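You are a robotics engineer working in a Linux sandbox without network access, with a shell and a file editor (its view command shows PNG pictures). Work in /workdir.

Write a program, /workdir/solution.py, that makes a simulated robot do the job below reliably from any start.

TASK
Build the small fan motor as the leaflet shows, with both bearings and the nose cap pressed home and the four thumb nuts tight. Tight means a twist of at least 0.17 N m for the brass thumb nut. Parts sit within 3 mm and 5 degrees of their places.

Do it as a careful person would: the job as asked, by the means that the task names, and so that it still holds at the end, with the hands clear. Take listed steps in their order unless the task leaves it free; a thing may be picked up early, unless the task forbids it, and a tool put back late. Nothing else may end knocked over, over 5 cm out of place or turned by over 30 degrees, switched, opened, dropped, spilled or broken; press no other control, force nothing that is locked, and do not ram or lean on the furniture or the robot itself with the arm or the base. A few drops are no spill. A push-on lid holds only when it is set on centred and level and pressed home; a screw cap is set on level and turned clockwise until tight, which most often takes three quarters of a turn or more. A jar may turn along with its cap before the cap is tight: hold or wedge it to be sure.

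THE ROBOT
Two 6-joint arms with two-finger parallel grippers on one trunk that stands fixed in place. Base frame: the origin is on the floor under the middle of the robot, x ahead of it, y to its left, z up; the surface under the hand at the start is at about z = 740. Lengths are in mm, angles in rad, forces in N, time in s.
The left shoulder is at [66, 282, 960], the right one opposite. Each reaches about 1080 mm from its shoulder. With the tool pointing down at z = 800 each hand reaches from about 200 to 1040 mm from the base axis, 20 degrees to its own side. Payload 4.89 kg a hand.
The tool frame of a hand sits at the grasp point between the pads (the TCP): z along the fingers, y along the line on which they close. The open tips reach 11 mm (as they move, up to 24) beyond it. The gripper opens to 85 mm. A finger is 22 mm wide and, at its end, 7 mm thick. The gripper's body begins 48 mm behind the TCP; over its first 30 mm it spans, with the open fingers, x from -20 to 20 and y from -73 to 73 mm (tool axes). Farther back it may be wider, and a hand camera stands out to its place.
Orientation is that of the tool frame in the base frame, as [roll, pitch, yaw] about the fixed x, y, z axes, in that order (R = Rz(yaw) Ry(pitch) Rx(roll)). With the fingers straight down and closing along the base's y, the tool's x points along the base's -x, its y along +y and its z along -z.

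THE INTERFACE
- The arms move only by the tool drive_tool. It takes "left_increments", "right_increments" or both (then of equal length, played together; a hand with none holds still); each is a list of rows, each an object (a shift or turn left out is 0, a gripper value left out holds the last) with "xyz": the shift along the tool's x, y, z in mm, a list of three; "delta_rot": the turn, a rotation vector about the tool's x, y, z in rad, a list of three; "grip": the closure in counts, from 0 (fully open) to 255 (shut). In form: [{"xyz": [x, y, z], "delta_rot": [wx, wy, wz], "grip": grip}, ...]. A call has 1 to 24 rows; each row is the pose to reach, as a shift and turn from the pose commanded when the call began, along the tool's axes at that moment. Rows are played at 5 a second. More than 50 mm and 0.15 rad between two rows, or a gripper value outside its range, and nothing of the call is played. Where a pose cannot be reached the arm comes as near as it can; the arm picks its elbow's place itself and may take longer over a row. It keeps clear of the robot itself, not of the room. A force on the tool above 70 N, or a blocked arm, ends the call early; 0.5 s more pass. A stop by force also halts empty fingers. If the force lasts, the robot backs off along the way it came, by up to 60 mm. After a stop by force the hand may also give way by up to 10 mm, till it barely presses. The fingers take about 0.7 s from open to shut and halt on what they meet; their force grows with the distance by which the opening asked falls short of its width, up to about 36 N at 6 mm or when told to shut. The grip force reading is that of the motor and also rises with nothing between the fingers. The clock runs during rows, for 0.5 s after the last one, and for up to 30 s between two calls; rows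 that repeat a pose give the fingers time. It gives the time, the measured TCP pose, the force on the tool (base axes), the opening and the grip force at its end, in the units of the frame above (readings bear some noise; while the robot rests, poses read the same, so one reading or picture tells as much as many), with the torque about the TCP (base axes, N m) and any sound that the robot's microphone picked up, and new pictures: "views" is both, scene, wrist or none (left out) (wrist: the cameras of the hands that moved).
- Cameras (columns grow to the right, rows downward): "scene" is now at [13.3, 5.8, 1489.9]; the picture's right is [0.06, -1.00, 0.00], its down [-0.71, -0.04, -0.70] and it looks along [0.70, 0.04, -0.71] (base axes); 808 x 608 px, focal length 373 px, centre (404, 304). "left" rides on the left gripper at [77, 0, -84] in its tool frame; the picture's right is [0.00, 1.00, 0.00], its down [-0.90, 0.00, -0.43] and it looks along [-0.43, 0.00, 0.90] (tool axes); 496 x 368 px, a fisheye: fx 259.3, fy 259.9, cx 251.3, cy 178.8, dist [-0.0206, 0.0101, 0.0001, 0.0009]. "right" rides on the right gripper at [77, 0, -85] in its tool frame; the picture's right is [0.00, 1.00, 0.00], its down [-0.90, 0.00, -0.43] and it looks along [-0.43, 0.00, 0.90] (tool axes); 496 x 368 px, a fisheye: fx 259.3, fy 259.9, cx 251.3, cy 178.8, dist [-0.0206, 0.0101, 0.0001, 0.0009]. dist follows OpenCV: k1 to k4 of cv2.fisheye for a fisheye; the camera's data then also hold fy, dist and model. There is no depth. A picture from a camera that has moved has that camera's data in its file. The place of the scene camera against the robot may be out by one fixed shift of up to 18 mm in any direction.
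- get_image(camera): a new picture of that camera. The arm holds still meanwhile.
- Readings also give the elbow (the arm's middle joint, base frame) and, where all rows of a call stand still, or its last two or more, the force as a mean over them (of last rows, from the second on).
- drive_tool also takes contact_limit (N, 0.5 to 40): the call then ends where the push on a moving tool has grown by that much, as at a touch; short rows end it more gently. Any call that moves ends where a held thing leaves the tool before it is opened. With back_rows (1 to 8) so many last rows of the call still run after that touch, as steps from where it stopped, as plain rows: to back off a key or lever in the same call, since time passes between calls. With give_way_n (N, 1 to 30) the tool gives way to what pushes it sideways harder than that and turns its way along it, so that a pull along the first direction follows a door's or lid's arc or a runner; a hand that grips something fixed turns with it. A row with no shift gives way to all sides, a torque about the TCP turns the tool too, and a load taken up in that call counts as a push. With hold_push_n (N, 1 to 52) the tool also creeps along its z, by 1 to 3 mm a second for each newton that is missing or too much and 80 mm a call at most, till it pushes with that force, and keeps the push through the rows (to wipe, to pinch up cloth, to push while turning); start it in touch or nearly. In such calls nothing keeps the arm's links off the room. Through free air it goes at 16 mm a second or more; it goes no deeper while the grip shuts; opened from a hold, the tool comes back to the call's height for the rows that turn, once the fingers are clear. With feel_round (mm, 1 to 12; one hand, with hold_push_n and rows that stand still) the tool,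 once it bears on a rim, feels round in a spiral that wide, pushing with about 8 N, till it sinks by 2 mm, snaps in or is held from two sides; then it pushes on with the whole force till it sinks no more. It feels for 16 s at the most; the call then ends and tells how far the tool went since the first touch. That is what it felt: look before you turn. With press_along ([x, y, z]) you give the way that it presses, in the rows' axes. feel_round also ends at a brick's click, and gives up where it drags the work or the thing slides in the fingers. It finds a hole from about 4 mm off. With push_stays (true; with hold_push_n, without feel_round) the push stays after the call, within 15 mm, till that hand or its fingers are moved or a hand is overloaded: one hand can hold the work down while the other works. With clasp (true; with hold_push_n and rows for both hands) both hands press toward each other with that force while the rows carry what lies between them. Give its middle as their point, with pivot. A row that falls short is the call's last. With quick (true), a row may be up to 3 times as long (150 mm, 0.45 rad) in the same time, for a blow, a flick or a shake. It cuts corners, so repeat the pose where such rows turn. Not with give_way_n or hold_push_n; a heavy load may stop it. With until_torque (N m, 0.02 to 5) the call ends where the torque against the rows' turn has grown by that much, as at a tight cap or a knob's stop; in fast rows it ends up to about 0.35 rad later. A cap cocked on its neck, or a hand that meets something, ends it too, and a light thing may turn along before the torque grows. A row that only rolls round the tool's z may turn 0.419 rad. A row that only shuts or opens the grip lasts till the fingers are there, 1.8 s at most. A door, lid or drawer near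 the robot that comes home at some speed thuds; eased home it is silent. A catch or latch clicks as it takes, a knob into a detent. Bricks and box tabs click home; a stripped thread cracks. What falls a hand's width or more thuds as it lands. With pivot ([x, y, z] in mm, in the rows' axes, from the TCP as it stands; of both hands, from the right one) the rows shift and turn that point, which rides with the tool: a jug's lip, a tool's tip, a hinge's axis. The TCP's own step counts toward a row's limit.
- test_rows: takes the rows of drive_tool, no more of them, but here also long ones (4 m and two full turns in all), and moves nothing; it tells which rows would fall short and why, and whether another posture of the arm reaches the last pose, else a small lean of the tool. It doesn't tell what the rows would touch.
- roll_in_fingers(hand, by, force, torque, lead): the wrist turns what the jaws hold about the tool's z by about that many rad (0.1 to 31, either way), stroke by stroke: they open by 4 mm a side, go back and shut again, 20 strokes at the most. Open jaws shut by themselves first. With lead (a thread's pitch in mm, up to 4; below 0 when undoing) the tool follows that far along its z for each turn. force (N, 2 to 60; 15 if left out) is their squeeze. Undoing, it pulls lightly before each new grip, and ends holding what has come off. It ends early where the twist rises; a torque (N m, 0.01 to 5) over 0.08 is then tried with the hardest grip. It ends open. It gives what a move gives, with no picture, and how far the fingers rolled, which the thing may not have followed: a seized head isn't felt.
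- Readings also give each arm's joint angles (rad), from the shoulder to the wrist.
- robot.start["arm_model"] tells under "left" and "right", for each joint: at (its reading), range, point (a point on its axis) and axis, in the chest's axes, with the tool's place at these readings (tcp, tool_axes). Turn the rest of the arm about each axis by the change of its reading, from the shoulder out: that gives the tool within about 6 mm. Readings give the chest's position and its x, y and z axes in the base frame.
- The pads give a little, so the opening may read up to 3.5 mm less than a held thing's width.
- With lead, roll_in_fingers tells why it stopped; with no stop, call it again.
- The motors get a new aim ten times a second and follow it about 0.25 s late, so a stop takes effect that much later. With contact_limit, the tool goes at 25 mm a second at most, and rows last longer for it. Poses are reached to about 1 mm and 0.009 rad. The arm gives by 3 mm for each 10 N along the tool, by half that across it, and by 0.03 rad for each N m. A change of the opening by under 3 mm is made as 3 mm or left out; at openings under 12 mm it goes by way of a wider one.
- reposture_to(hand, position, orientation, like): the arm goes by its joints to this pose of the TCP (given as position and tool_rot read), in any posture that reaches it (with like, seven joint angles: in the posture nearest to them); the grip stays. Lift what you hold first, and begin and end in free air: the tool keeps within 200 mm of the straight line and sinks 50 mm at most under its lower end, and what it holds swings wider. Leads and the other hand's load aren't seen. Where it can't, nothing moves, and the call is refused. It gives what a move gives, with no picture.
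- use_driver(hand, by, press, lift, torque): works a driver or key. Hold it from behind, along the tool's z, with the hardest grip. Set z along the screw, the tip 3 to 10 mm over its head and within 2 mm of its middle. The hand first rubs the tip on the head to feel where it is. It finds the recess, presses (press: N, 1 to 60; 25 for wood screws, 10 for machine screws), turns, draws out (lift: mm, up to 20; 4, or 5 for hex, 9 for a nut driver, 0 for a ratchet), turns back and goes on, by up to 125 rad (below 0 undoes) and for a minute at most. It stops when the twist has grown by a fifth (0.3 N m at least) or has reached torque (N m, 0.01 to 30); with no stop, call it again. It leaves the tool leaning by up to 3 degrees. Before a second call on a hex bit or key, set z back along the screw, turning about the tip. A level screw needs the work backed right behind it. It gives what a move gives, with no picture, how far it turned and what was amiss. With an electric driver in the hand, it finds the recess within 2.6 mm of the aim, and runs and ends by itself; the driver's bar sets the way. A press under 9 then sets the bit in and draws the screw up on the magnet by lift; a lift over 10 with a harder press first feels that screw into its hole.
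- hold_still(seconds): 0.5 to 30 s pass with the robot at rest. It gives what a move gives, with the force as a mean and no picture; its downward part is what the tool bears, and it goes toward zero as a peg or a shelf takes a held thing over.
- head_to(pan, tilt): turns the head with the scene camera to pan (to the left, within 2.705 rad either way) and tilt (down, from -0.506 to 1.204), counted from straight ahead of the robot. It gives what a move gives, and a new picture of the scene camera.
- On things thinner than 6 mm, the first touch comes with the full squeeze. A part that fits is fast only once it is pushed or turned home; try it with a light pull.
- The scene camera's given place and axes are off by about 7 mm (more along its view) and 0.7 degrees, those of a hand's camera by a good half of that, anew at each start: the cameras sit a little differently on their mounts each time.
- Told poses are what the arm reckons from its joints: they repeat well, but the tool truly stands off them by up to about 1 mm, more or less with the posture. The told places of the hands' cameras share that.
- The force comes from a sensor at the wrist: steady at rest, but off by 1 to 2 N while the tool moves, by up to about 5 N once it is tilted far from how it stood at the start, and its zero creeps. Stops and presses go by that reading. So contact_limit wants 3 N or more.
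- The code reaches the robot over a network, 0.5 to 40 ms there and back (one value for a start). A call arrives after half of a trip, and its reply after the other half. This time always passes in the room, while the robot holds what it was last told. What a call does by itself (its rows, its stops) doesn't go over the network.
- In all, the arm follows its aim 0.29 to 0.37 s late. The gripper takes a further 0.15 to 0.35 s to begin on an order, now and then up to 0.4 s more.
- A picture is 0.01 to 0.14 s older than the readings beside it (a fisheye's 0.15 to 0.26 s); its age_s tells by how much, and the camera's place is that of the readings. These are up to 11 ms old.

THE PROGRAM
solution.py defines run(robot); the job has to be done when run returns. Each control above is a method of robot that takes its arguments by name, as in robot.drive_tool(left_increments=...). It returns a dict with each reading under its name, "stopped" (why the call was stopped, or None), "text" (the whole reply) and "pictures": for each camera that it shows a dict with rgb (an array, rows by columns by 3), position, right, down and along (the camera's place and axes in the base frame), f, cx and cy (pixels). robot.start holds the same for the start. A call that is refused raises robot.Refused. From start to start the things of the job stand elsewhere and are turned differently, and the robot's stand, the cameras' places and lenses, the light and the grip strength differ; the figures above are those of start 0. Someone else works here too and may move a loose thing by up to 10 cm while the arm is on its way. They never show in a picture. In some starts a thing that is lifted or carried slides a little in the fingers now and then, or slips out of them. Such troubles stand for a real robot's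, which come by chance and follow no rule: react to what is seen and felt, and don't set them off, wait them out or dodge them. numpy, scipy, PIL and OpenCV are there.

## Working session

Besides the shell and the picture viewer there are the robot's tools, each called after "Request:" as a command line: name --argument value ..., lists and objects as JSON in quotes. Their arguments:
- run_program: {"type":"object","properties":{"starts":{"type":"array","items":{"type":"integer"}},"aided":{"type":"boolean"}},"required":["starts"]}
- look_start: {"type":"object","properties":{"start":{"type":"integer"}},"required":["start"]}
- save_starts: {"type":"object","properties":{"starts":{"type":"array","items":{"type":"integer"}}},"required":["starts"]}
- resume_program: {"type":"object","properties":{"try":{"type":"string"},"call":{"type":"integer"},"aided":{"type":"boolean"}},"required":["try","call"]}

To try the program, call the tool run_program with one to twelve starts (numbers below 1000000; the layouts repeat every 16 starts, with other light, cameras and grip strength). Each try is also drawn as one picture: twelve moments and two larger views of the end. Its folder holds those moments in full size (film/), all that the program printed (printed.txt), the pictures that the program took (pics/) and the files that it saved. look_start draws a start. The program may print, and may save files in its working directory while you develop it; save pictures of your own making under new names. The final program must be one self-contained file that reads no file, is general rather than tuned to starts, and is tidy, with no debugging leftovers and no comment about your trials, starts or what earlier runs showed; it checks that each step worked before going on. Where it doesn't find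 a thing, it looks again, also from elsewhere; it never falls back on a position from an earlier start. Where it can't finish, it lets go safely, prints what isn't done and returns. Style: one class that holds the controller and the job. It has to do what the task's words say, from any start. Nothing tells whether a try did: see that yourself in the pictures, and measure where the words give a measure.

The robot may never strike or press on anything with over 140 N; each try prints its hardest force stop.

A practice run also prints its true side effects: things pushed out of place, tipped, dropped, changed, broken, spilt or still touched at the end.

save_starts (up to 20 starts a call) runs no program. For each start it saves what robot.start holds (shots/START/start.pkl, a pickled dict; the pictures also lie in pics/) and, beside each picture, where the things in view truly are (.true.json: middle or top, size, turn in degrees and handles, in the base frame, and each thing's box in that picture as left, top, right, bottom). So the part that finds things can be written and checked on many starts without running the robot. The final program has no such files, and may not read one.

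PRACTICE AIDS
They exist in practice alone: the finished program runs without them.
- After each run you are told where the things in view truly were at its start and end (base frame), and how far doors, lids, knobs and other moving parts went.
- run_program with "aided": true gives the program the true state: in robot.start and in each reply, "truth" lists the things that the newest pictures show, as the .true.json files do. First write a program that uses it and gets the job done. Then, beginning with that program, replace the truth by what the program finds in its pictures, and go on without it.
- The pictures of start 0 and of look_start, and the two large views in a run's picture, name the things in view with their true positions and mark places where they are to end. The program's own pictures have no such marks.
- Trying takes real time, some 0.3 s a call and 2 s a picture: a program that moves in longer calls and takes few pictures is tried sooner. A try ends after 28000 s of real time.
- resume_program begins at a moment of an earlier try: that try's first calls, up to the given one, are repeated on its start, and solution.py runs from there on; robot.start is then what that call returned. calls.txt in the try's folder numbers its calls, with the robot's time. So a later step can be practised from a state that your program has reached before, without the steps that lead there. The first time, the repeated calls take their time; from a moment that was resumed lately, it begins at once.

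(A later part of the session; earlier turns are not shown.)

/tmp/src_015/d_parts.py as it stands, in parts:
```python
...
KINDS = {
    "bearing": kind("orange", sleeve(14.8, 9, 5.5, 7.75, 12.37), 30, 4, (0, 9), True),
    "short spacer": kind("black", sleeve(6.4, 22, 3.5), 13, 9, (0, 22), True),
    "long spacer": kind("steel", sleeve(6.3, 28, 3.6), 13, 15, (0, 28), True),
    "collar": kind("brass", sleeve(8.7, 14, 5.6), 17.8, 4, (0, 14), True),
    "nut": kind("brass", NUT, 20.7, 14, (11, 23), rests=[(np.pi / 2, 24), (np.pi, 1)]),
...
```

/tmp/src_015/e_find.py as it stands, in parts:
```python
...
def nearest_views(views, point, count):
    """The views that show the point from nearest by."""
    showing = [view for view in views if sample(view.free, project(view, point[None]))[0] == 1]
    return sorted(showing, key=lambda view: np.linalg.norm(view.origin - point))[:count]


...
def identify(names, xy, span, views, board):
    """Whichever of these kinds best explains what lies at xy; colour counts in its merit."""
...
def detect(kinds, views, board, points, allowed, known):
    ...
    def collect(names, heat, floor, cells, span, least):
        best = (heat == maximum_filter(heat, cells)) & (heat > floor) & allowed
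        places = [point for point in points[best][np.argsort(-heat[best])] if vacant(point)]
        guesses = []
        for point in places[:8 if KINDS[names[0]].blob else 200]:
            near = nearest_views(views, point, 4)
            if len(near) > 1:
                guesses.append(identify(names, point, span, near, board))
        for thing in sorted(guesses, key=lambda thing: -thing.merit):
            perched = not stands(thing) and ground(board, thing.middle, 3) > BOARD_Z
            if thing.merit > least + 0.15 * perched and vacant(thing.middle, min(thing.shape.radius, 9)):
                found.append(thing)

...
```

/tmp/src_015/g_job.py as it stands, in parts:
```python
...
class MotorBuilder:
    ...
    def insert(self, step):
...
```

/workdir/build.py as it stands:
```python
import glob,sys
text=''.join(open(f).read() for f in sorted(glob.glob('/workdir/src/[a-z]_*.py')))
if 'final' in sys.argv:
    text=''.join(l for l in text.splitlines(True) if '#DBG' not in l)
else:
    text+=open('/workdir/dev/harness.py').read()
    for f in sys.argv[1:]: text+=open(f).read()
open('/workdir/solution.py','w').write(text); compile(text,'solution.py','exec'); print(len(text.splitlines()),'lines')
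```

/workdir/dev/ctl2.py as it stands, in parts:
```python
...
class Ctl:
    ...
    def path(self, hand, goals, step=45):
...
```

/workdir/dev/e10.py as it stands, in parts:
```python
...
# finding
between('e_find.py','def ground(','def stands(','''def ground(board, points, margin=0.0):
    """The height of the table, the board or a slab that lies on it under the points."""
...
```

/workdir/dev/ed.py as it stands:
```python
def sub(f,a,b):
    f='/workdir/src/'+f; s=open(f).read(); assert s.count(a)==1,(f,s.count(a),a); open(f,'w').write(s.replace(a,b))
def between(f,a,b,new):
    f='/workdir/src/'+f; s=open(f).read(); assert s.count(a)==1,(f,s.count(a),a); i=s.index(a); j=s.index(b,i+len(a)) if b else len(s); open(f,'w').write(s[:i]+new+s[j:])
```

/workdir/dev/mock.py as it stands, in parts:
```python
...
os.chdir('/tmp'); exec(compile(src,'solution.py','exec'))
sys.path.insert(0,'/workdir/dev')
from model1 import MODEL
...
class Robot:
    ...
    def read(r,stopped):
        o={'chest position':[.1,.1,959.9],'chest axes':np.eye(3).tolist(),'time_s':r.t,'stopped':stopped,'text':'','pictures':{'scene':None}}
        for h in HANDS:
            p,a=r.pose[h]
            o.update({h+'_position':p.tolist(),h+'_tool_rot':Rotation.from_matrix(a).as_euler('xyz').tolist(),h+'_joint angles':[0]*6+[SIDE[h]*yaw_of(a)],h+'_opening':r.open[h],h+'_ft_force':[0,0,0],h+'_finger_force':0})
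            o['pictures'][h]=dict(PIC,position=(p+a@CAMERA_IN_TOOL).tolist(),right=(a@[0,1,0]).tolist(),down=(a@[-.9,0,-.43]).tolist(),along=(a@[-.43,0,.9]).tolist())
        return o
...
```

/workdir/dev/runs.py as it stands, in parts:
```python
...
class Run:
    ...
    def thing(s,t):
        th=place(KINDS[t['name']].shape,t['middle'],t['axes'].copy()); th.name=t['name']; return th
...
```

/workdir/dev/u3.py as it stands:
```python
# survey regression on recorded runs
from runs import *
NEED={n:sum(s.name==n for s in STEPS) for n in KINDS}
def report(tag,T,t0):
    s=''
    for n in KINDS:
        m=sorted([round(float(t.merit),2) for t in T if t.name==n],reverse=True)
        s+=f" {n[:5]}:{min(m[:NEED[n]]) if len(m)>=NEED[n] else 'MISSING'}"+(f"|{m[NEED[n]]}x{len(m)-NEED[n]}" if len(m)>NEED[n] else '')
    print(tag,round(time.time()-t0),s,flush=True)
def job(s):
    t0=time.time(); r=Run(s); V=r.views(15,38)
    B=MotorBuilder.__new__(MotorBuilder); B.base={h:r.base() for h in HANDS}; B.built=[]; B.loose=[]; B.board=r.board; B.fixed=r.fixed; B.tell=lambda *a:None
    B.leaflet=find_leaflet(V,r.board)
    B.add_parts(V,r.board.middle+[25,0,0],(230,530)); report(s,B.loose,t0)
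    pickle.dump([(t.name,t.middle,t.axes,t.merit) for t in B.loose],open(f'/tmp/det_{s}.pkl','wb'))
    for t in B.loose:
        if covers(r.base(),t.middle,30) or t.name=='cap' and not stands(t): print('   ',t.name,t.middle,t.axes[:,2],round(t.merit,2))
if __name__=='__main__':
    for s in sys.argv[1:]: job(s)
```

```bash
cd /workdir/dev; cat > /tmp/fix2.py <<'EOF'
import sys; sys.path.insert(0,'/workdir/dev')
from ed import *
sub('e_find.py','''        for point in places[:8 if KINDS[names[0]].blob else 200]:
            near = nearest_views(views, point, 4)
            if len(near) > 1:
                guesses.append(identify(names, point, span, near, board))
''','''        for count, point in enumerate(places[:30 if KINDS[names[0]].blob else 200]):
            if KINDS[names[0]].blob and count >= 8 and any(thing.merit > 0.45 for thing in guesses):
                break
            near = nearest_views(views, point, 4)
            if len(near) > 1:
                guesses.append(identify(names, point, span, near, board))
''')
EOF
python3 /tmp/fix2.py; (python3 u3.py 015_start57 015_start58 > /tmp/a.txt &  python3 u3.py 015_start51 015_start60 > /tmp/b.txt; wait); cat /tmp/a.txt /tmp/b.txt
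```

```text
015_start57 106  beari:0.62 short:0.63 long :0.66|0.32x6 colla:0.8 nut:0.73 cap:0.82 fan:0.59 stato:0.73 plate:0.86 rotor:0.61
015_start58 92  beari:0.55 short:0.64 long :0.67|0.26x2 colla:0.75 nut:0.76 cap:0.8 fan:0.59 stato:0.68 plate:0.84 rotor:0.6
015_start51 82  beari:0.72 short:0.63 long :0.57|0.28x4 colla:0.54 nut:0.74 cap:0.6 fan:0.59 stato:0.69 plate:0.85 rotor:0.54
    cap [ 828.81 -244.74  751.7 ] [ 0.55 -0.02 -0.83] 0.6
015_start60 90  beari:0.8 short:0.72 long :0.53|0.34x5 colla:0.77 nut:0.7 cap:0.78 fan:0.56 stato:0.7 plate:0.82 rotor:0.57
    cap [1024.48 -307.53  750.8 ] [-1.    0.05 -0.  ] 0.78
```

```bash
cd /workdir; python3 build.py; cd dev; timeout 550 python3 mock.py 19 0.1 1 2>&1 | tail -5; tail -3 /tmp/log.txt
```

```text
1780 lines
The motor is built.
t 1087.00000000011
c0 v0 t1078 r95 press 20 -1.33 (0 0 0)
c0 v0 t1080 r95 press 38 -1.33 (0 0 0)
c0 v0 t1081 r95 confirm cap [660.6  29.7 898.5] tilt 0 m 0.00  0.70
```

```bash
cd /workdir; python3 build.py final; python3 -m pyflakes solution.py 2>&1 | head; grep -n "DBG\|self.say\|self.tell\|self.keep\|open(\|truth\|pickle" solution.py; awk 'length>120' solution.py | wc -l; python3 - <<'EOF'
import ast,re,collections
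src=open('/workdir/solution.py').read()
tree=ast.parse(src)
names=[n.name for n in ast.walk(tree) if isinstance(n,(ast.FunctionDef,ast.ClassDef))]
names+=[t.id for n in tree.body if isinstance(n,ast.Assign) for tt in n.targets for t in ast.walk(tt) if isinstance(t,ast.Name)]
names+=[a.asname or a.name for n in tree.body if isinstance(n,(ast.Import,ast.ImportFrom)) for a in n.names]
for n in names:
    c=len(re.findall(r'\b'+n+r'\b',src))
    if c<2: print('unused',n)
# unused locals
for f in ast.walk(tree):
    if isinstance(f,ast.FunctionDef):
        st=collections.Counter(); ld=collections.Counter()
        for n in ast.walk(f):
            if isinstance(n,ast.Name): (st if isinstance(n.ctx,ast.Store) else ld)[n.id]+=1
        for a in f.args.args:
            if a.arg!='self' and not ld[a.arg]: print('arg',f.name,a.arg)
        for k in st:
            if not ld[k] and k!='_': print('local',f.name,k)
EOF
grep -n "#" solution.py
```

```text
1685 lines
python3.13: No module named pyflakes
0
428:# Bounds of brightness, red over green and green over blue (logarithms), counted from the board's wood.
897:    # Moving the arms
1048:    # The model of the bench
1093:    # Looking
1237:    # Taking a part up and setting it down
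1452:    # Building a part in
1606:    # The job
```

```bash
cd /workdir; rm -rf /tmp/src_016; cp -r src /tmp/src_016; cp solution.py /tmp/solution_016.py
```

```text
(no output)
```

Request:
run_program --starts '[64,65,66,67,68,69,70,71,72,73,74,75]' --aided false

```text
start 64: the program ran to its end; ended at 2616 s after 701 calls; force stops 0; side effects: none; picture: runs/016_start64/film.png
truly, at the start (base frame, mm): short spacer middle [685.0, 375.0, 763.0], turned 110.0 degrees; long spacer middle [770.0, -263.0, 766.0], turned -95.0 degrees; short spacer middle [775.0, 340.0, 763.0], turned -101.0 degrees; long spacer middle [636.0, -61.0, 754.0], turned -161.0 degrees; short spacer middle [722.0, 298.0, 763.0], turned 58.0 degrees; long spacer middle [863.0, -393.0, 754.0], turned -70.0 degrees; short spacer middle [882.0, 413.0, 763.0], turned -95.0 degrees; long spacer middle [765.0, -375.0, 754.0], turned -124.0 degrees; wound stator middle [646.0, 217.0, 770.0], turned 175.0 degrees; cage rotor middle [826.0, 155.0, 815.0], turned 89.0 degrees; motor front plate middle [731.0, -126.0, 761.0], turned -117.0 degrees; shaft collar middle [799.0, 405.0, 759.0], turned 139.0 degrees; blue fan middle [889.0, -166.0, 763.0], turned -170.0 degrees; sealed bearing middle [640.0, 337.0, 754.0], turned -144.0 degrees; sealed bearing middle [721.0, 417.0, 756.0], turned 45.0 degrees; brass thumb nut middle [934.0, -33.0, 764.0], turned 13.0 degrees
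truly, at the end (base frame, mm): short spacer middle [779.0, 0.0, 775.0], turned 101.0 degrees; short spacer middle [780.0, 61.0, 775.0], turned -86.0 degrees; long spacer middle [779.0, -1.0, 816.0], turned -55.0 degrees; long spacer middle [779.0, 62.0, 816.0], turned -139.0 degrees; wound stator middle [811.0, 31.0, 794.0], turned 180.0 degrees; cage rotor middle [810.0, 30.0, 833.0], turned 90.0 degrees; motor front plate middle [811.0, 30.0, 839.0], turned -90.0 degrees; shaft collar middle [810.0, 31.0, 857.0], turned 140.0 degrees; blue fan middle [807.0, 29.0, 875.0], turned -162.0 degrees; sealed bearing middle [811.0, 30.0, 845.0], turned -154.0 degrees; brass thumb nut middle [841.0, -1.0, 848.0], turned -15.0 degrees; brass thumb nut middle [779.0, 61.0, 848.0], turned -54.0 degrees; brass thumb nut middle [841.0, 61.0, 848.0], turned 25.0 degrees; brass thumb nut middle [779.0, -1.0, 848.0], turned -80.0 degrees; nose cap middle [810.0, 30.0, 899.0], turned 102.0 degrees; khaki work shorts middle [778.0, -694.0, 775.0], its own corners (two of the hem, then the upper outer ends) [[765.0, -742.0, 741.0], [886.0, -734.0, 741.0], [895.0, -626.0, 744.0], [747.0, -602.0, 743.0]], the middle of its top edge [851.0, -673.0, 741.0], 17% lying open
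The motor is built.

start 65: the program ran to its end; ended at 2356 s after 623 calls; force stops 0; side effects: none; picture: runs/016_start65/film.png
truly, at the start (base frame, mm): short spacer middle [556.0, 247.0, 763.0], turned -90.0 degrees; long spacer middle [625.0, -292.0, 766.0], turned 116.0 degrees; short spacer middle [732.0, 342.0, 763.0], turned 47.0 degrees; long spacer middle [766.0, -44.0, 766.0], turned 142.0 degrees; short spacer middle [535.0, 315.0, 763.0], turned -90.0 degrees; long spacer middle [590.0, -422.0, 754.0], turned 96.0 degrees; short spacer middle [755.0, 312.0, 763.0], turned 34.0 degrees; long spacer middle [646.0, -398.0, 766.0], turned 70.0 degrees; wound stator middle [540.0, 156.0, 770.0], turned -144.0 degrees; cage rotor middle [703.0, 145.0, 815.0], turned 149.0 degrees; motor front plate middle [522.0, -238.0, 761.0], turned 7.0 degrees; shaft collar middle [672.0, 306.0, 759.0], turned 57.0 degrees; blue fan middle [720.0, -189.0, 763.0], turned -90.0 degrees; sealed bearing middle [779.0, 217.0, 756.0], turned -106.0 degrees; sealed bearing middle [648.0, 438.0, 744.0], turned -58.0 degrees; brass thumb nut middle [721.0, -292.0, 764.0], turned -19.0 degrees
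truly, at the end (base frame, mm): short spacer middle [691.0, -51.0, 775.0], turned -45.0 degrees; long spacer middle [691.0, -52.0, 816.0], turned 83.0 degrees; short spacer middle [628.0, 10.0, 775.0], turned -45.0 degrees; long spacer middle [629.0, 11.0, 816.0], turned 82.0 degrees; short spacer middle [629.0, -52.0, 775.0], turned 98.0 degrees; long spacer middle [629.0, -51.0, 816.0], turned 84.0 degrees; wound stator middle [659.0, -20.0, 794.0], turned -180.0 degrees; cage rotor middle [659.0, -20.0, 833.0], turned 149.0 degrees; motor front plate middle [659.0, -20.0, 839.0], turned 90.0 degrees; shaft collar middle [659.0, -20.0, 857.0], turned 57.0 degrees; blue fan middle [660.0, -24.0, 875.0], turned -90.0 degrees; sealed bearing middle [659.0, -20.0, 845.0], turned -59.0 degrees; brass thumb nut middle [629.0, -51.0, 848.0], turned 4.0 degrees; brass thumb nut middle [691.0, -51.0, 848.0], turned -54.0 degrees; brass thumb nut middle [628.0, 11.0, 848.0], turned 42.0 degrees; brass thumb nut middle [690.0, 11.0, 848.0], turned 28.0 degrees
The motor is built.

start 66: the program ran to its end; ended at 2344 s after 617 calls; force stops 0; side effects: none; picture: runs/016_start66/film.png
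truly, at the start (base frame, mm): short spacer middle [565.0, 248.0, 763.0], turned -124.0 degrees; long spacer middle [563.0, -312.0, 766.0], turned -81.0 degrees; short spacer middle [784.0, 281.0, 763.0], turned -102.0 degrees; long spacer middle [866.0, -221.0, 754.0], turned 130.0 degrees; short spacer middle [566.0, 330.0, 763.0], turned 2.0 degrees; long spacer middle [728.0, -390.0, 766.0], turned 140.0 degrees; short spacer middle [617.0, 361.0, 763.0], turned -114.0 degrees; long spacer middle [765.0, -436.0, 754.0], turned -63.0 degrees; wound stator middle [572.0, 4.0, 770.0], turned -166.0 degrees; cage rotor middle [773.0, 167.0, 815.0], turned -100.0 degrees; motor front plate middle [567.0, -241.0, 761.0], turned -14.0 degrees; shaft collar middle [849.0, 342.0, 759.0], turned 49.0 degrees; blue fan middle [770.0, -189.0, 763.0], turned -90.0 degrees; sealed bearing middle [639.0, 207.0, 756.0], turned 23.0 degrees; sealed bearing middle [692.0, 300.0, 756.0], turned -135.0 degrees; brass thumb nut middle [721.0, -344.0, 764.0], turned 39.0 degrees
truly, at the end (base frame, mm): short spacer middle [742.0, -51.0, 775.0], turned -69.0 degrees; long spacer middle [680.0, 11.0, 816.0], turned -112.0 degrees; long spacer middle [742.0, -51.0, 816.0], turned 114.0 degrees; short spacer middle [680.0, -51.0, 775.0], turned 65.0 degrees; long spacer middle [680.0, -51.0, 816.0], turned 155.0 degrees; short spacer middle [680.0, 11.0, 775.0], turned -63.0 degrees; wound stator middle [711.0, -20.0, 794.0], turned 180.0 degrees; cage rotor middle [711.0, -20.0, 833.0], turned -98.0 degrees; motor front plate middle [711.0, -20.0, 839.0], turned 0.0 degrees; shaft collar middle [711.0, -20.0, 857.0], turned 49.0 degrees; blue fan middle [711.0, -24.0, 875.0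], turned -90.0 degrees; sealed bearing middle [711.0, -20.0, 845.0], turned -20.0 degrees; brass thumb nut middle [679.0, -51.0, 848.0], turned 59.0 degrees; brass thumb nut middle [680.0, 11.0, 848.0], turned 123.0 degrees; brass thumb nut middle [742.0, 11.0, 848.0], turned 44.0 degrees; brass thumb nut middle [741.0, -51.0, 848.0], turned 26.0 degrees
The motor is built.

start 67: the program ran to its end; ended at 2388 s after 645 calls; force stops 0; side effects: none; picture: runs/016_start67/film.png
truly, at the start (base frame, mm): short spacer middle [804.0, 356.0, 763.0], turned 166.0 degrees; long spacer middle [508.0, -247.0, 766.0], turned 167.0 degrees; short spacer middle [712.0, 401.0, 763.0], turned -118.0 degrees; long spacer middle [623.0, -231.0, 766.0], turned 29.0 degrees; short spacer middle [814.0, 408.0, 751.0], turned 162.0 degrees; long spacer middle [789.0, -356.0, 766.0], turned 35.0 degrees; short spacer middle [544.0, 431.0, 751.0], turned 140.0 degrees; long spacer middle [677.0, -388.0, 754.0], turned -164.0 degrees; wound stator middle [517.0, 2.0, 770.0], turned 38.0 degrees; cage rotor middle [763.0, 137.0, 815.0], turned -146.0 degrees; motor front plate middle [505.0, -122.0, 761.0], turned -2.0 degrees; shaft collar middle [780.0, 437.0, 749.0], turned 2.0 degrees; blue fan middle [720.0, -139.0, 763.0], turned -90.0 degrees; sealed bearing middle [484.0, 283.0, 751.0], turned 164.0 degrees; sealed bearing middle [711.0, 341.0, 756.0], turned 16.0 degrees; brass thumb nut middle [616.0, -187.0, 764.0], turned -107.0 degrees
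truly, at the end (base frame, mm): long spacer middle [629.0, -2.0, 816.0], turned 177.0 degrees; short spacer middle [628.0, -2.0, 775.0], turned -66.0 degrees; long spacer middle [629.0, 60.0, 816.0], turned 45.0 degrees; short spacer middle [691.0, -2.0, 775.0], turned 121.0 degrees; long spacer middle [690.0, -2.0, 816.0], turned 19.0 degrees; short spacer middle [629.0, 60.0, 775.0], turned -171.0 degrees; wound stator middle [660.0, 29.0, 794.0], turned 0.0 degrees; cage rotor middle [660.0, 29.0, 833.0], turned -146.0 degrees; motor front plate middle [660.0, 29.0, 839.0], turned 0.0 degrees; shaft collar middle [660.0, 29.0, 857.0], turned -127.0 degrees; blue fan middle [661.0, 25.0, 875.0], turned -90.0 degrees; sealed bearing middle [660.0, 29.0, 845.0], turned 165.0 degrees; brass thumb nut middle [691.0, 60.0, 848.0], turned -88.0 degrees; brass thumb nut middle [629.0, 60.0, 848.0], turned -136.0 degrees; brass thumb nut middle [691.0, -2.0, 848.0], turned -118.0 degrees; brass thumb nut middle [629.0, -2.0, 848.0], turned 93.0 degrees
The motor is built.

start 68: the program ran to its end; ended at 2635 s after 690 calls; force stops 0; side effects: none; picture: runs/016_start68/film.png
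truly, at the start (base frame, mm): short spacer middle [685.0, 187.0, 763.0], turned 170.0 degrees; long spacer middle [849.0, -416.0, 766.0], turned -150.0 degrees; short spacer middle [838.0, 261.0, 763.0], turned 87.0 degrees; long spacer middle [942.0, -149.0, 766.0], turned -161.0 degrees; short spacer middle [674.0, 291.0, 751.0], turned -65.0 degrees; long spacer middle [867.0, -506.0, 766.0], turned -104.0 degrees; short spacer middle [787.0, 179.0, 763.0], turned 65.0 degrees; long spacer middle [676.0, -450.0, 766.0], turned 99.0 degrees; wound stator middle [783.0, 56.0, 770.0], turned 30.0 degrees; cage rotor middle [663.0, 30.0, 815.0], turned -113.0 degrees; motor front plate middle [658.0, -333.0, 761.0], turned 84.0 degrees; shaft collar middle [836.0, 187.0, 759.0], turned 26.0 degrees; blue fan middle [870.0, -289.0, 763.0], turned -90.0 degrees; sealed bearing middle [953.0, 118.0, 756.0], turned 102.0 degrees; sealed bearing middle [756.0, 338.0, 744.0], turned -110.0 degrees; brass thumb nut middle [638.0, -207.0, 752.0], turned 91.0 degrees
truly, at the end (base frame, mm): short spacer middle [778.0, -89.0, 775.0], turned -79.0 degrees; long spacer middle [779.0, -151.0, 816.0], turned -145.0 degrees; short spacer middle [841.0, -89.0, 775.0], turned 127.0 degrees; long spacer middle [841.0, -89.0, 816.0], turned 176.0 degrees; short spacer middle [779.0, -151.0, 775.0], turned 110.0 degrees; long spacer middle [779.0, -89.0, 816.0], turned 85.0 degrees; wound stator middle [809.0, -120.0, 794.0], turned 0.0 degrees; cage rotor middle [809.0, -120.0, 833.0], turned -114.0 degrees; motor front plate middle [810.0, -120.0, 839.0], turned 89.0 degrees; shaft collar middle [810.0, -120.0, 857.0], turned 27.0 degrees; blue fan middle [810.0, -123.0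, 875.0], turned -90.0 degrees; sealed bearing middle [810.0, -120.0, 845.0], turned 104.0 degrees; brass thumb nut middle [779.0, -89.0, 848.0], turned 80.0 degrees; brass thumb nut middle [778.0, -151.0, 848.0], turned -50.0 degrees; brass thumb nut middle [841.0, -89.0, 848.0], turned 114.0 degrees; brass thumb nut middle [840.0, -151.0, 848.0], turned -88.0 degrees
The motor is built.

start 69: the program ran to its end; ended at 2411 s after 620 calls; force stops 0; side effects: none; picture: runs/016_start69/film.png
truly, at the start (base frame, mm): short spacer middle [571.0, 256.0, 763.0], turned -120.0 degrees; long spacer middle [675.0, -383.0, 766.0], turned 110.0 degrees; short spacer middle [646.0, 285.0, 746.0], turned -8.0 degrees; long spacer middle [524.0, -295.0, 746.0], turned 90.0 degrees; short spacer middle [853.0, 218.0, 763.0], turned 149.0 degrees; long spacer middle [726.0, -508.0, 766.0], turned 4.0 degrees; short spacer middle [821.0, 194.0, 763.0], turned -107.0 degrees; long spacer middle [735.0, -454.0, 766.0], turned -142.0 degrees; wound stator middle [603.0, 36.0, 770.0], turned 93.0 degrees; cage rotor middle [813.0, -149.0, 815.0], turned 171.0 degrees; motor front plate middle [631.0, -308.0, 761.0], turned -79.0 degrees; shaft collar middle [710.0, 262.0, 759.0], turned -81.0 degrees; blue fan middle [770.0, -288.0, 763.0], turned -90.0 degrees; sealed bearing middle [842.0, 107.0, 756.0], turned 15.0 degrees; sealed bearing middle [705.0, 189.0, 756.0], turned -68.0 degrees; brass thumb nut middle [551.0, -415.0, 764.0], turned 154.0 degrees
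truly, at the end (base frame, mm): short spacer middle [679.0, -88.0, 775.0], turned -62.0 degrees; short spacer middle [742.0, -150.0, 775.0], turned 23.0 degrees; long spacer middle [741.0, -150.0, 816.0], turned -47.0 degrees; long spacer middle [679.0, -88.0, 816.0], turned -10.0 degrees; short spacer middle [679.0, -150.0, 775.0], turned -80.0 degrees; long spacer middle [680.0, -150.0, 816.0], turned -128.0 degrees; wound stator middle [710.0, -120.0, 794.0], turned 90.0 degrees; cage rotor middle [710.0, -119.0, 833.0], turned 171.0 degrees; motor front plate middle [711.0, -119.0, 839.0], turned -90.0 degrees; shaft collar middle [710.0, -119.0, 857.0], turned -81.0 degrees; blue fan middle [711.0, -123.0, 875.0], turned -91.0 degrees; sealed bearing middle [711.0, -119.0, 845.0], turned 16.0 degrees; brass thumb nut middle [679.0, -88.0, 848.0], turned 143.0 degrees; brass thumb nut middle [679.0, -150.0, 848.0], turned 3.0 degrees; brass thumb nut middle [741.0, -150.0, 848.0], turned -59.0 degrees; brass thumb nut middle [741.0, -88.0, 848.0], turned -156.0 degrees
The motor is built.

start 70: the program ran to its end; ended at 2180 s after 566 calls; force stops 0; side effects: none; picture: runs/016_start70/film.png
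truly, at the start (base frame, mm): short spacer middle [766.0, 396.0, 751.0], turned 139.0 degrees; long spacer middle [560.0, -219.0, 766.0], turned -136.0 degrees; short spacer middle [690.0, 415.0, 763.0], turned 37.0 degrees; long spacer middle [741.0, -68.0, 766.0], turned -34.0 degrees; short spacer middle [471.0, 462.0, 763.0], turned -37.0 degrees; long spacer middle [616.0, -256.0, 766.0], turned 145.0 degrees; short spacer middle [618.0, 497.0, 751.0], turned -41.0 degrees; long spacer middle [580.0, -289.0, 766.0], turned 89.0 degrees; wound stator middle [468.0, 67.0, 770.0], turned -158.0 degrees; cage rotor middle [711.0, 208.0, 815.0], turned 155.0 degrees; motor front plate middle [501.0, -131.0, 761.0], turned -123.0 degrees; shaft collar middle [686.0, 456.0, 759.0], turned -162.0 degrees; blue fan middle [654.0, -103.0, 763.0], turned -2.0 degrees; sealed bearing middle [521.0, 293.0, 756.0], turned 102.0 degrees; sealed bearing middle [574.0, 413.0, 756.0], turned -35.0 degrees; brass thumb nut middle [770.0, -280.0, 752.0], turned 134.0 degrees
truly, at the end (base frame, mm): short spacer middle [641.0, 49.0, 775.0], turned 115.0 degrees; long spacer middle [580.0, 112.0, 816.0], turned -151.0 degrees; short spacer middle [579.0, 50.0, 775.0], turned 67.0 degrees; long spacer middle [641.0, 50.0, 816.0], turned -35.0 degrees; long spacer middle [579.0, 50.0, 816.0], turned 161.0 degrees; short spacer middle [580.0, 112.0, 775.0], turned 7.0 degrees; wound stator middle [610.0, 80.0, 794.0], turned 180.0 degrees; cage rotor middle [610.0, 81.0, 833.0], turned 155.0 degrees; motor front plate middle [610.0, 80.0, 839.0], turned 180.0 degrees; shaft collar middle [610.0, 81.0, 857.0], turned -162.0 degrees; blue fan middle [613.0, 80.0, 875.0], turned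 -18.0 degrees; sealed bearing middle [610.0, 81.0, 845.0], turned -38.0 degrees; brass thumb nut middle [641.0, 50.0, 848.0], turned 122.0 degrees; brass thumb nut middle [579.0, 112.0, 848.0], turned -56.0 degrees; brass thumb nut middle [579.0, 50.0, 848.0], turned 42.0 degrees; brass thumb nut middle [641.0, 112.0, 848.0], turned 98.0 degrees
The motor is built.

start 71: the program ran to its end; ended at 2524 s after 640 calls; force stops 0; side effects: none; picture: runs/016_start71/film.png
truly, at the start (base frame, mm): short spacer middle [569.0, 233.0, 763.0], turned 53.0 degrees; long spacer middle [530.0, -292.0, 746.0], turned 90.0 degrees; short spacer middle [624.0, 363.0, 751.0], turned 98.0 degrees; long spacer middle [630.0, -379.0, 766.0], turned 93.0 degrees; short spacer middle [588.0, 358.0, 751.0], turned -26.0 degrees; long spacer middle [813.0, -481.0, 754.0], turned -115.0 degrees; short spacer middle [715.0, 363.0, 751.0], turned -20.0 degrees; long spacer middle [747.0, -502.0, 754.0], turned 66.0 degrees; wound stator middle [564.0, 26.0, 770.0], turned 177.0 degrees; cage rotor middle [713.0, 111.0, 815.0], turned -27.0 degrees; motor front plate middle [620.0, -230.0, 761.0], turned -90.0 degrees; shaft collar middle [753.0, 208.0, 759.0], turned 17.0 degrees; blue fan middle [770.0, -239.0, 763.0], turned -90.0 degrees; sealed bearing middle [564.0, 146.0, 756.0], turned -69.0 degrees; sealed bearing middle [659.0, 326.0, 753.0], turned -176.0 degrees; brass thumb nut middle [887.0, -222.0, 755.0], turned -27.0 degrees
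truly, at the end (base frame, mm): long spacer middle [741.0, -102.0, 816.0], turned -5.0 degrees; short spacer middle [741.0, -102.0, 775.0], turned 154.0 degrees; long spacer middle [679.0, -101.0, 816.0], turned 130.0 degrees; short spacer middle [678.0, -40.0, 775.0], turned 28.0 degrees; long spacer middle [679.0, -40.0, 816.0], turned -126.0 degrees; short spacer middle [679.0, -102.0, 775.0], turned 18.0 degrees; wound stator middle [710.0, -71.0, 794.0], turned 180.0 degrees; cage rotor middle [710.0, -71.0, 833.0], turned -28.0 degrees; motor front plate middle [710.0, -71.0, 839.0], turned -90.0 degrees; shaft collar middle [710.0, -71.0, 857.0], turned 17.0 degrees; blue fan middle [710.0, -74.0, 875.0], turned -90.0 degrees; sealed bearing middle [710.0, -71.0, 845.0], turned 96.0 degrees; brass thumb nut middle [741.0, -102.0, 848.0], turned -106.0 degrees; brass thumb nut middle [741.0, -40.0, 848.0], turned 111.0 degrees; brass thumb nut middle [679.0, -39.0, 848.0], turned 96.0 degrees; brass thumb nut middle [679.0, -101.0, 848.0], turned 158.0 degrees
The motor is built.

start 72: the program ran to its end; ended at 2414 s after 617 calls; force stops 0; side effects: none; picture: runs/016_start72/film.png
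truly, at the start (base frame, mm): short spacer middle [548.0, 246.0, 763.0], turned 147.0 degrees; long spacer middle [589.0, -319.0, 766.0], turned 134.0 degrees; short spacer middle [540.0, 359.0, 763.0], turned -98.0 degrees; long spacer middle [622.0, -276.0, 766.0], turned 75.0 degrees; short spacer middle [530.0, 390.0, 751.0], turned -150.0 degrees; long spacer middle [705.0, -428.0, 754.0], turned 31.0 degrees; short spacer middle [793.0, 381.0, 746.0], turned 176.0 degrees; long spacer middle [627.0, -383.0, 766.0], turned 2.0 degrees; wound stator middle [514.0, -43.0, 770.0], turned 139.0 degrees; cage rotor middle [686.0, 118.0, 815.0], turned -91.0 degrees; motor front plate middle [556.0, -189.0, 761.0], turned -155.0 degrees; shaft collar middle [664.0, 267.0, 759.0], turned -92.0 degrees; blue fan middle [720.0, -189.0, 763.0], turned -90.0 degrees; sealed bearing middle [811.0, 60.0, 753.0], turned -101.0 degrees; sealed bearing middle [710.0, 450.0, 744.0], turned -115.0 degrees; brass thumb nut middle [706.0, -340.0, 764.0], turned -113.0 degrees
truly, at the end (base frame, mm): short spacer middle [629.0, -51.0, 775.0], turned -156.0 degrees; long spacer middle [692.0, -50.0, 816.0], turned 51.0 degrees; short spacer middle [630.0, 11.0, 775.0], turned -113.0 degrees; long spacer middle [630.0, 11.0, 816.0], turned 5.0 degrees; short spacer middle [691.0, -50.0, 775.0], turned -158.0 degrees; long spacer middle [630.0, -50.0, 816.0], turned 17.0 degrees; wound stator middle [661.0, -20.0, 794.0], turned -180.0 degrees; cage rotor middle [660.0, -20.0, 833.0], turned -91.0 degrees; motor front plate middle [661.0, -20.0, 839.0], turned 180.0 degrees; shaft collar middle [661.0, -20.0, 857.0], turned -92.0 degrees; blue fan middle [661.0, -23.0,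 875.0], turned -90.0 degrees; sealed bearing middle [661.0, -20.0, 845.0], turned -105.0 degrees; brass thumb nut middle [630.0, 11.0, 848.0], turned -126.0 degrees; brass thumb nut middle [691.0, -51.0, 848.0], turned -156.0 degrees; brass thumb nut middle [692.0, 11.0, 848.0], turned 83.0 degrees; brass thumb nut middle [629.0, -51.0, 848.0], turned -128.0 degrees
The motor is built.

start 73: the program ran to its end; ended at 2557 s after 667 calls; force stops 0; side effects: none; picture: runs/016_start73/film.png
truly, at the start (base frame, mm): short spacer middle [685.0, 343.0, 763.0], turned 8.0 degrees; long spacer middle [634.0, -413.0, 754.0], turned -143.0 degrees; short spacer middle [873.0, 363.0, 763.0], turned 14.0 degrees; long spacer middle [782.0, -218.0, 766.0], turned 108.0 degrees; short spacer middle [962.0, 332.0, 751.0], turned 33.0 degrees; long spacer middle [819.0, -425.0, 754.0], turned -66.0 degrees; short spacer middle [815.0, 335.0, 763.0], turned 60.0 degrees; long spacer middle [674.0, -407.0, 766.0], turned 57.0 degrees; wound stator middle [715.0, 119.0, 770.0], turned -123.0 degrees; cage rotor middle [652.0, -30.0, 815.0], turned 81.0 degrees; motor front plate middle [681.0, -234.0, 761.0], turned -89.0 degrees; shaft collar middle [692.0, 396.0, 747.0], turned -42.0 degrees; blue fan middle [865.0, -171.0, 763.0], turned 4.0 degrees; sealed bearing middle [831.0, 385.0, 744.0], turned 68.0 degrees; brass thumb nut middle [954.0, -253.0, 764.0], turned 110.0 degrees; brass thumb nut middle [722.0, -420.0, 752.0], turned -123.0 degrees
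truly, at the end (base frame, mm): short spacer middle [780.0, -51.0, 775.0], turned -16.0 degrees; short spacer middle [780.0, 11.0, 775.0], turned 59.0 degrees; long spacer middle [780.0, -51.0, 816.0], turned 127.0 degrees; short spacer middle [842.0, -51.0, 775.0], turned 111.0 degrees; long spacer middle [780.0, 11.0, 816.0], turned -81.0 degrees; short spacer middle [842.0, 11.0, 775.0], turned 112.0 degrees; wound stator middle [811.0, -20.0, 794.0], turned -90.0 degrees; cage rotor middle [811.0, -20.0, 833.0], turned 81.0 degrees; motor front plate middle [811.0, -20.0, 839.0], turned 0.0 degrees; shaft collar middle [811.0, -20.0, 857.0], turned 19.0 degrees; blue fan middle [815.0, -21.0, 875.0], turned -17.0 degrees; sealed bearing middle [811.0, -20.0, 845.0], turned -164.0 degrees; brass thumb nut middle [780.0, 11.0, 848.0], turned 96.0 degrees; brass thumb nut middle [780.0, -51.0, 848.0], turned -24.0 degrees; nose cap middle [811.0, -20.0, 899.0], turned 53.0 degrees; khaki work shorts middle [778.0, -744.0, 775.0], its own corners (two of the hem, then the upper outer ends) [[765.0, -792.0, 741.0], [886.0, -784.0, 741.0], [895.0, -676.0, 744.0], [747.0, -652.0, 743.0]], the middle of its top edge [851.0, -723.0, 741.0], 17% lying open
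The motor is built.

start 74: the program ran to its end; ended at 2554 s after 655 calls; force stops 0; side effects: none; picture: runs/016_start74/film.png
truly, at the start (base frame, mm): short spacer middle [590.0, 243.0, 763.0], turned 7.0 degrees; long spacer middle [551.0, -367.0, 766.0], turned 91.0 degrees; short spacer middle [722.0, 182.0, 763.0], turned -32.0 degrees; long spacer middle [742.0, -371.0, 766.0], turned 65.0 degrees; short spacer middle [575.0, 290.0, 746.0], turned -174.0 degrees; long spacer middle [713.0, -453.0, 766.0], turned -143.0 degrees; short spacer middle [824.0, 180.0, 763.0], turned -15.0 degrees; long spacer middle [666.0, -500.0, 766.0], turned -91.0 degrees; wound stator middle [546.0, -175.0, 770.0], turned 178.0 degrees; cage rotor middle [583.0, -69.0, 815.0], turned 119.0 degrees; motor front plate middle [570.0, -288.0, 761.0], turned 10.0 degrees; shaft collar middle [642.0, 268.0, 759.0], turned -29.0 degrees; blue fan middle [770.0, -288.0, 763.0], turned -90.0 degrees; sealed bearing middle [541.0, 178.0, 754.0], turned 98.0 degrees; sealed bearing middle [703.0, 275.0, 754.0], turned 33.0 degrees; brass thumb nut middle [684.0, -399.0, 764.0], turned 64.0 degrees
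truly, at the end (base frame, mm): short spacer middle [679.0, -88.0, 775.0], turned 15.0 degrees; long spacer middle [741.0, -150.0, 816.0], turned 76.0 degrees; long spacer middle [679.0, -88.0, 816.0], turned -10.0 degrees; short spacer middle [741.0, -150.0, 775.0], turned -22.0 degrees; long spacer middle [679.0, -150.0, 816.0], turned -129.0 degrees; short spacer middle [679.0, -151.0, 775.0], turned 23.0 degrees; wound stator middle [710.0, -119.0, 794.0], turned 180.0 degrees; cage rotor middle [710.0, -119.0, 833.0], turned 123.0 degrees; motor front plate middle [710.0, -119.0, 839.0], turned 0.0 degrees; shaft collar middle [710.0, -120.0, 857.0], turned -30.0 degrees; blue fan middle [710.0, -123.0, 875.0], turned -90.0 degrees; sealed bearing middle [710.0, -119.0, 845.0], turned 105.0 degrees; brass thumb nut middle [741.0, -150.0, 848.0], turned -27.0 degrees; brass thumb nut middle [679.0, -88.0, 848.0], turned 142.0 degrees; brass thumb nut middle [741.0, -88.0, 848.0], turned 11.0 degrees; brass thumb nut middle [679.0, -150.0, 848.0], turned -90.0 degrees
The motor is built.

start 75: the program ran to its end; ended at 2335 s after 610 calls; force stops 0; side effects: none; picture: runs/016_start75/film.png
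truly, at the start (base frame, mm): short spacer middle [485.0, 300.0, 763.0], turned -90.0 degrees; long spacer middle [515.0, -274.0, 766.0], turned -118.0 degrees; short spacer middle [665.0, 414.0, 763.0], turned -64.0 degrees; long spacer middle [643.0, -272.0, 766.0], turned -177.0 degrees; short spacer middle [490.0, 418.0, 763.0], turned 126.0 degrees; long spacer middle [524.0, -389.0, 754.0], turned -111.0 degrees; short spacer middle [733.0, 344.0, 763.0], turned -67.0 degrees; long spacer middle [537.0, -351.0, 766.0], turned 35.0 degrees; wound stator middle [459.0, 66.0, 770.0], turned 104.0 degrees; cage rotor middle [643.0, 166.0, 815.0], turned -83.0 degrees; motor front plate middle [477.0, -145.0, 761.0], turned 176.0 degrees; shaft collar middle [738.0, 390.0, 759.0], turned 75.0 degrees; blue fan middle [670.0, -139.0, 763.0], turned -90.0 degrees; sealed bearing middle [665.0, 285.0, 756.0], turned -74.0 degrees; sealed bearing middle [592.0, 352.0, 756.0], turned -31.0 degrees; brass thumb nut middle [817.0, -135.0, 750.0], turned 77.0 degrees
truly, at the end (base frame, mm): long spacer middle [579.0, 0.0, 816.0], turned -98.0 degrees; short spacer middle [641.0, 0.0, 775.0], turned -26.0 degrees; long spacer middle [641.0, 0.0, 816.0], turned 169.0 degrees; short spacer middle [580.0, 62.0, 775.0], turned 162.0 degrees; short spacer middle [579.0, 0.0, 775.0], turned -24.0 degrees; long spacer middle [580.0, 62.0, 816.0], turned 19.0 degrees; wound stator middle [610.0, 31.0, 794.0], turned 90.0 degrees; cage rotor middle [610.0, 31.0, 833.0], turned -83.0 degrees; motor front plate middle [610.0, 31.0, 839.0], turned 180.0 degrees; shaft collar middle [610.0, 31.0, 857.0], turned 74.0 degrees; blue fan middle [610.0, 28.0, 875.0], turned -90.0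 degrees; sealed bearing middle [610.0, 31.0, 845.0], turned -31.0 degrees; brass thumb nut middle [579.0, 62.0, 848.0], turned 93.0 degrees; brass thumb nut middle [641.0, 0.0, 848.0], turned 64.0 degrees; brass thumb nut middle [579.0, 0.0, 848.0], turned 103.0 degrees; brass thumb nut middle [641.0, 62.0, 848.0], turned 124.0 degrees
The motor is built.
```

```bash
cd /workdir; ls runs/016_start64 runs/016_start64/film; ls runs/016_start64/pics | wc -l; ls runs/016_start64/pics | tail -4; tail -5 runs/016_start64/calls.txt | cut -c1-250; cat runs/016_start64/printed.txt
```

```text
runs/016_start64:
calls.txt
film
film.png
pics
printed.txt
solution.py

runs/016_start64/film:
00_0s.png
01_46s.png
02_138s.png
03_230s.png
04_367s.png
05_573s.png
06_883s.png
07_1095s.png
08_1352s.png
09_1670s.png
10_2169s.png
11_2616s.png
378
755_right.json
755_right.png
768_right.json
768_right.png
697 2605.4 s drive_tool
698 2607.3 s drive_tool
699 2608.5 s drive_tool
700 2612.4 s drive_tool
701 2616.2 s drive_tool
The motor is built.
```

View /workdir/runs/016_start64/film.png

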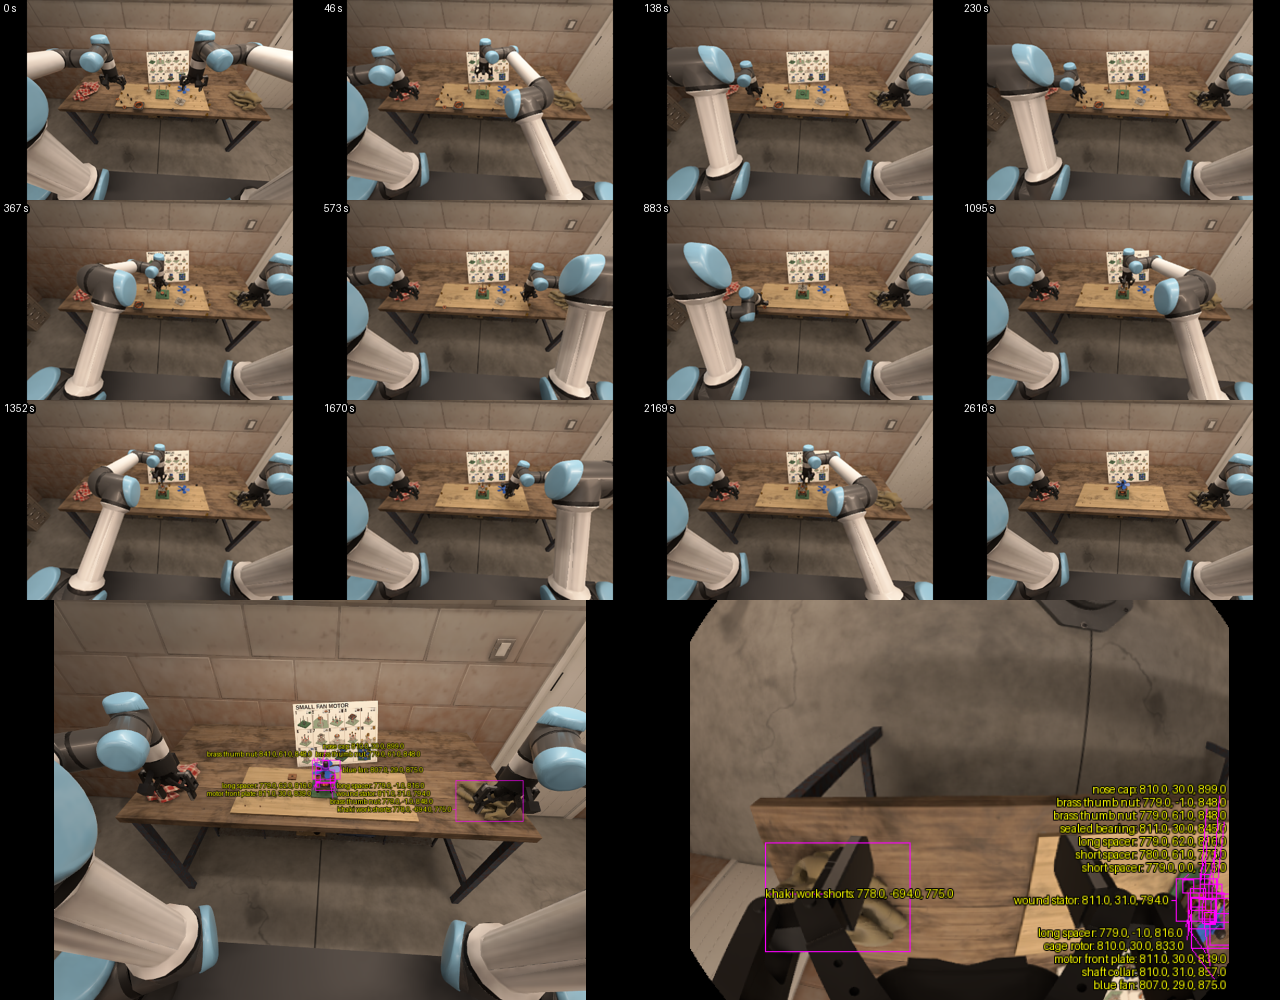

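```bash
cd /workdir; cat runs/016_start64/pics/768_right.json | head -c 900; echo; cat > /tmp/last.py <<'EOF'
import sys,glob,cv2,numpy as np
ims=[]
for d in sorted(glob.glob(f'/workdir/runs/{sys.argv[1]}_start*'),key=lambda s:int(s.split('start')[-1])):
    f=sorted(glob.glob(d+'/pics/*.png'),key=lambda s:int(s.split('/')[-1].split('_')[0]))[-1]
    im=cv2.imread(f)[90:368,90:410]; im=cv2.resize(im,None,fx=1.2,fy=1.2,interpolation=cv2.INTER_CUBIC)
    cv2.putText(im,d.split('start')[-1],(5,22),0,0.8,(0,255,255),2); ims.append(im)
while len(ims)%4: ims.append(0*ims[0])
cv2.imwrite('/tmp/last.png',np.vstack([np.hstack(ims[i:i+4]) for i in range(0,len(ims),4)]))
EOF
python3 /tmp/last.py 016; cut -d' ' -f4- runs/016_start*/calls.txt | sort | uniq -c | sort -rn | head
```

```text
{"position": [735.2, 31.9, 1034.1], "right": [0.0059, 1.0, -0.0024], "down": [0.9019, -0.0043, 0.432], "along": [0.4319, -0.0048, -0.9019], "f": 259.3, "cx": 251.3, "cy": 178.8, "fy": 259.9, "dist": [-0.0206, 0.0101, 0.0001, 0.0009], "model": "fisheye", "age_s": 0.177}
   6773 drive_tool
    878 roll_in_fingers
```

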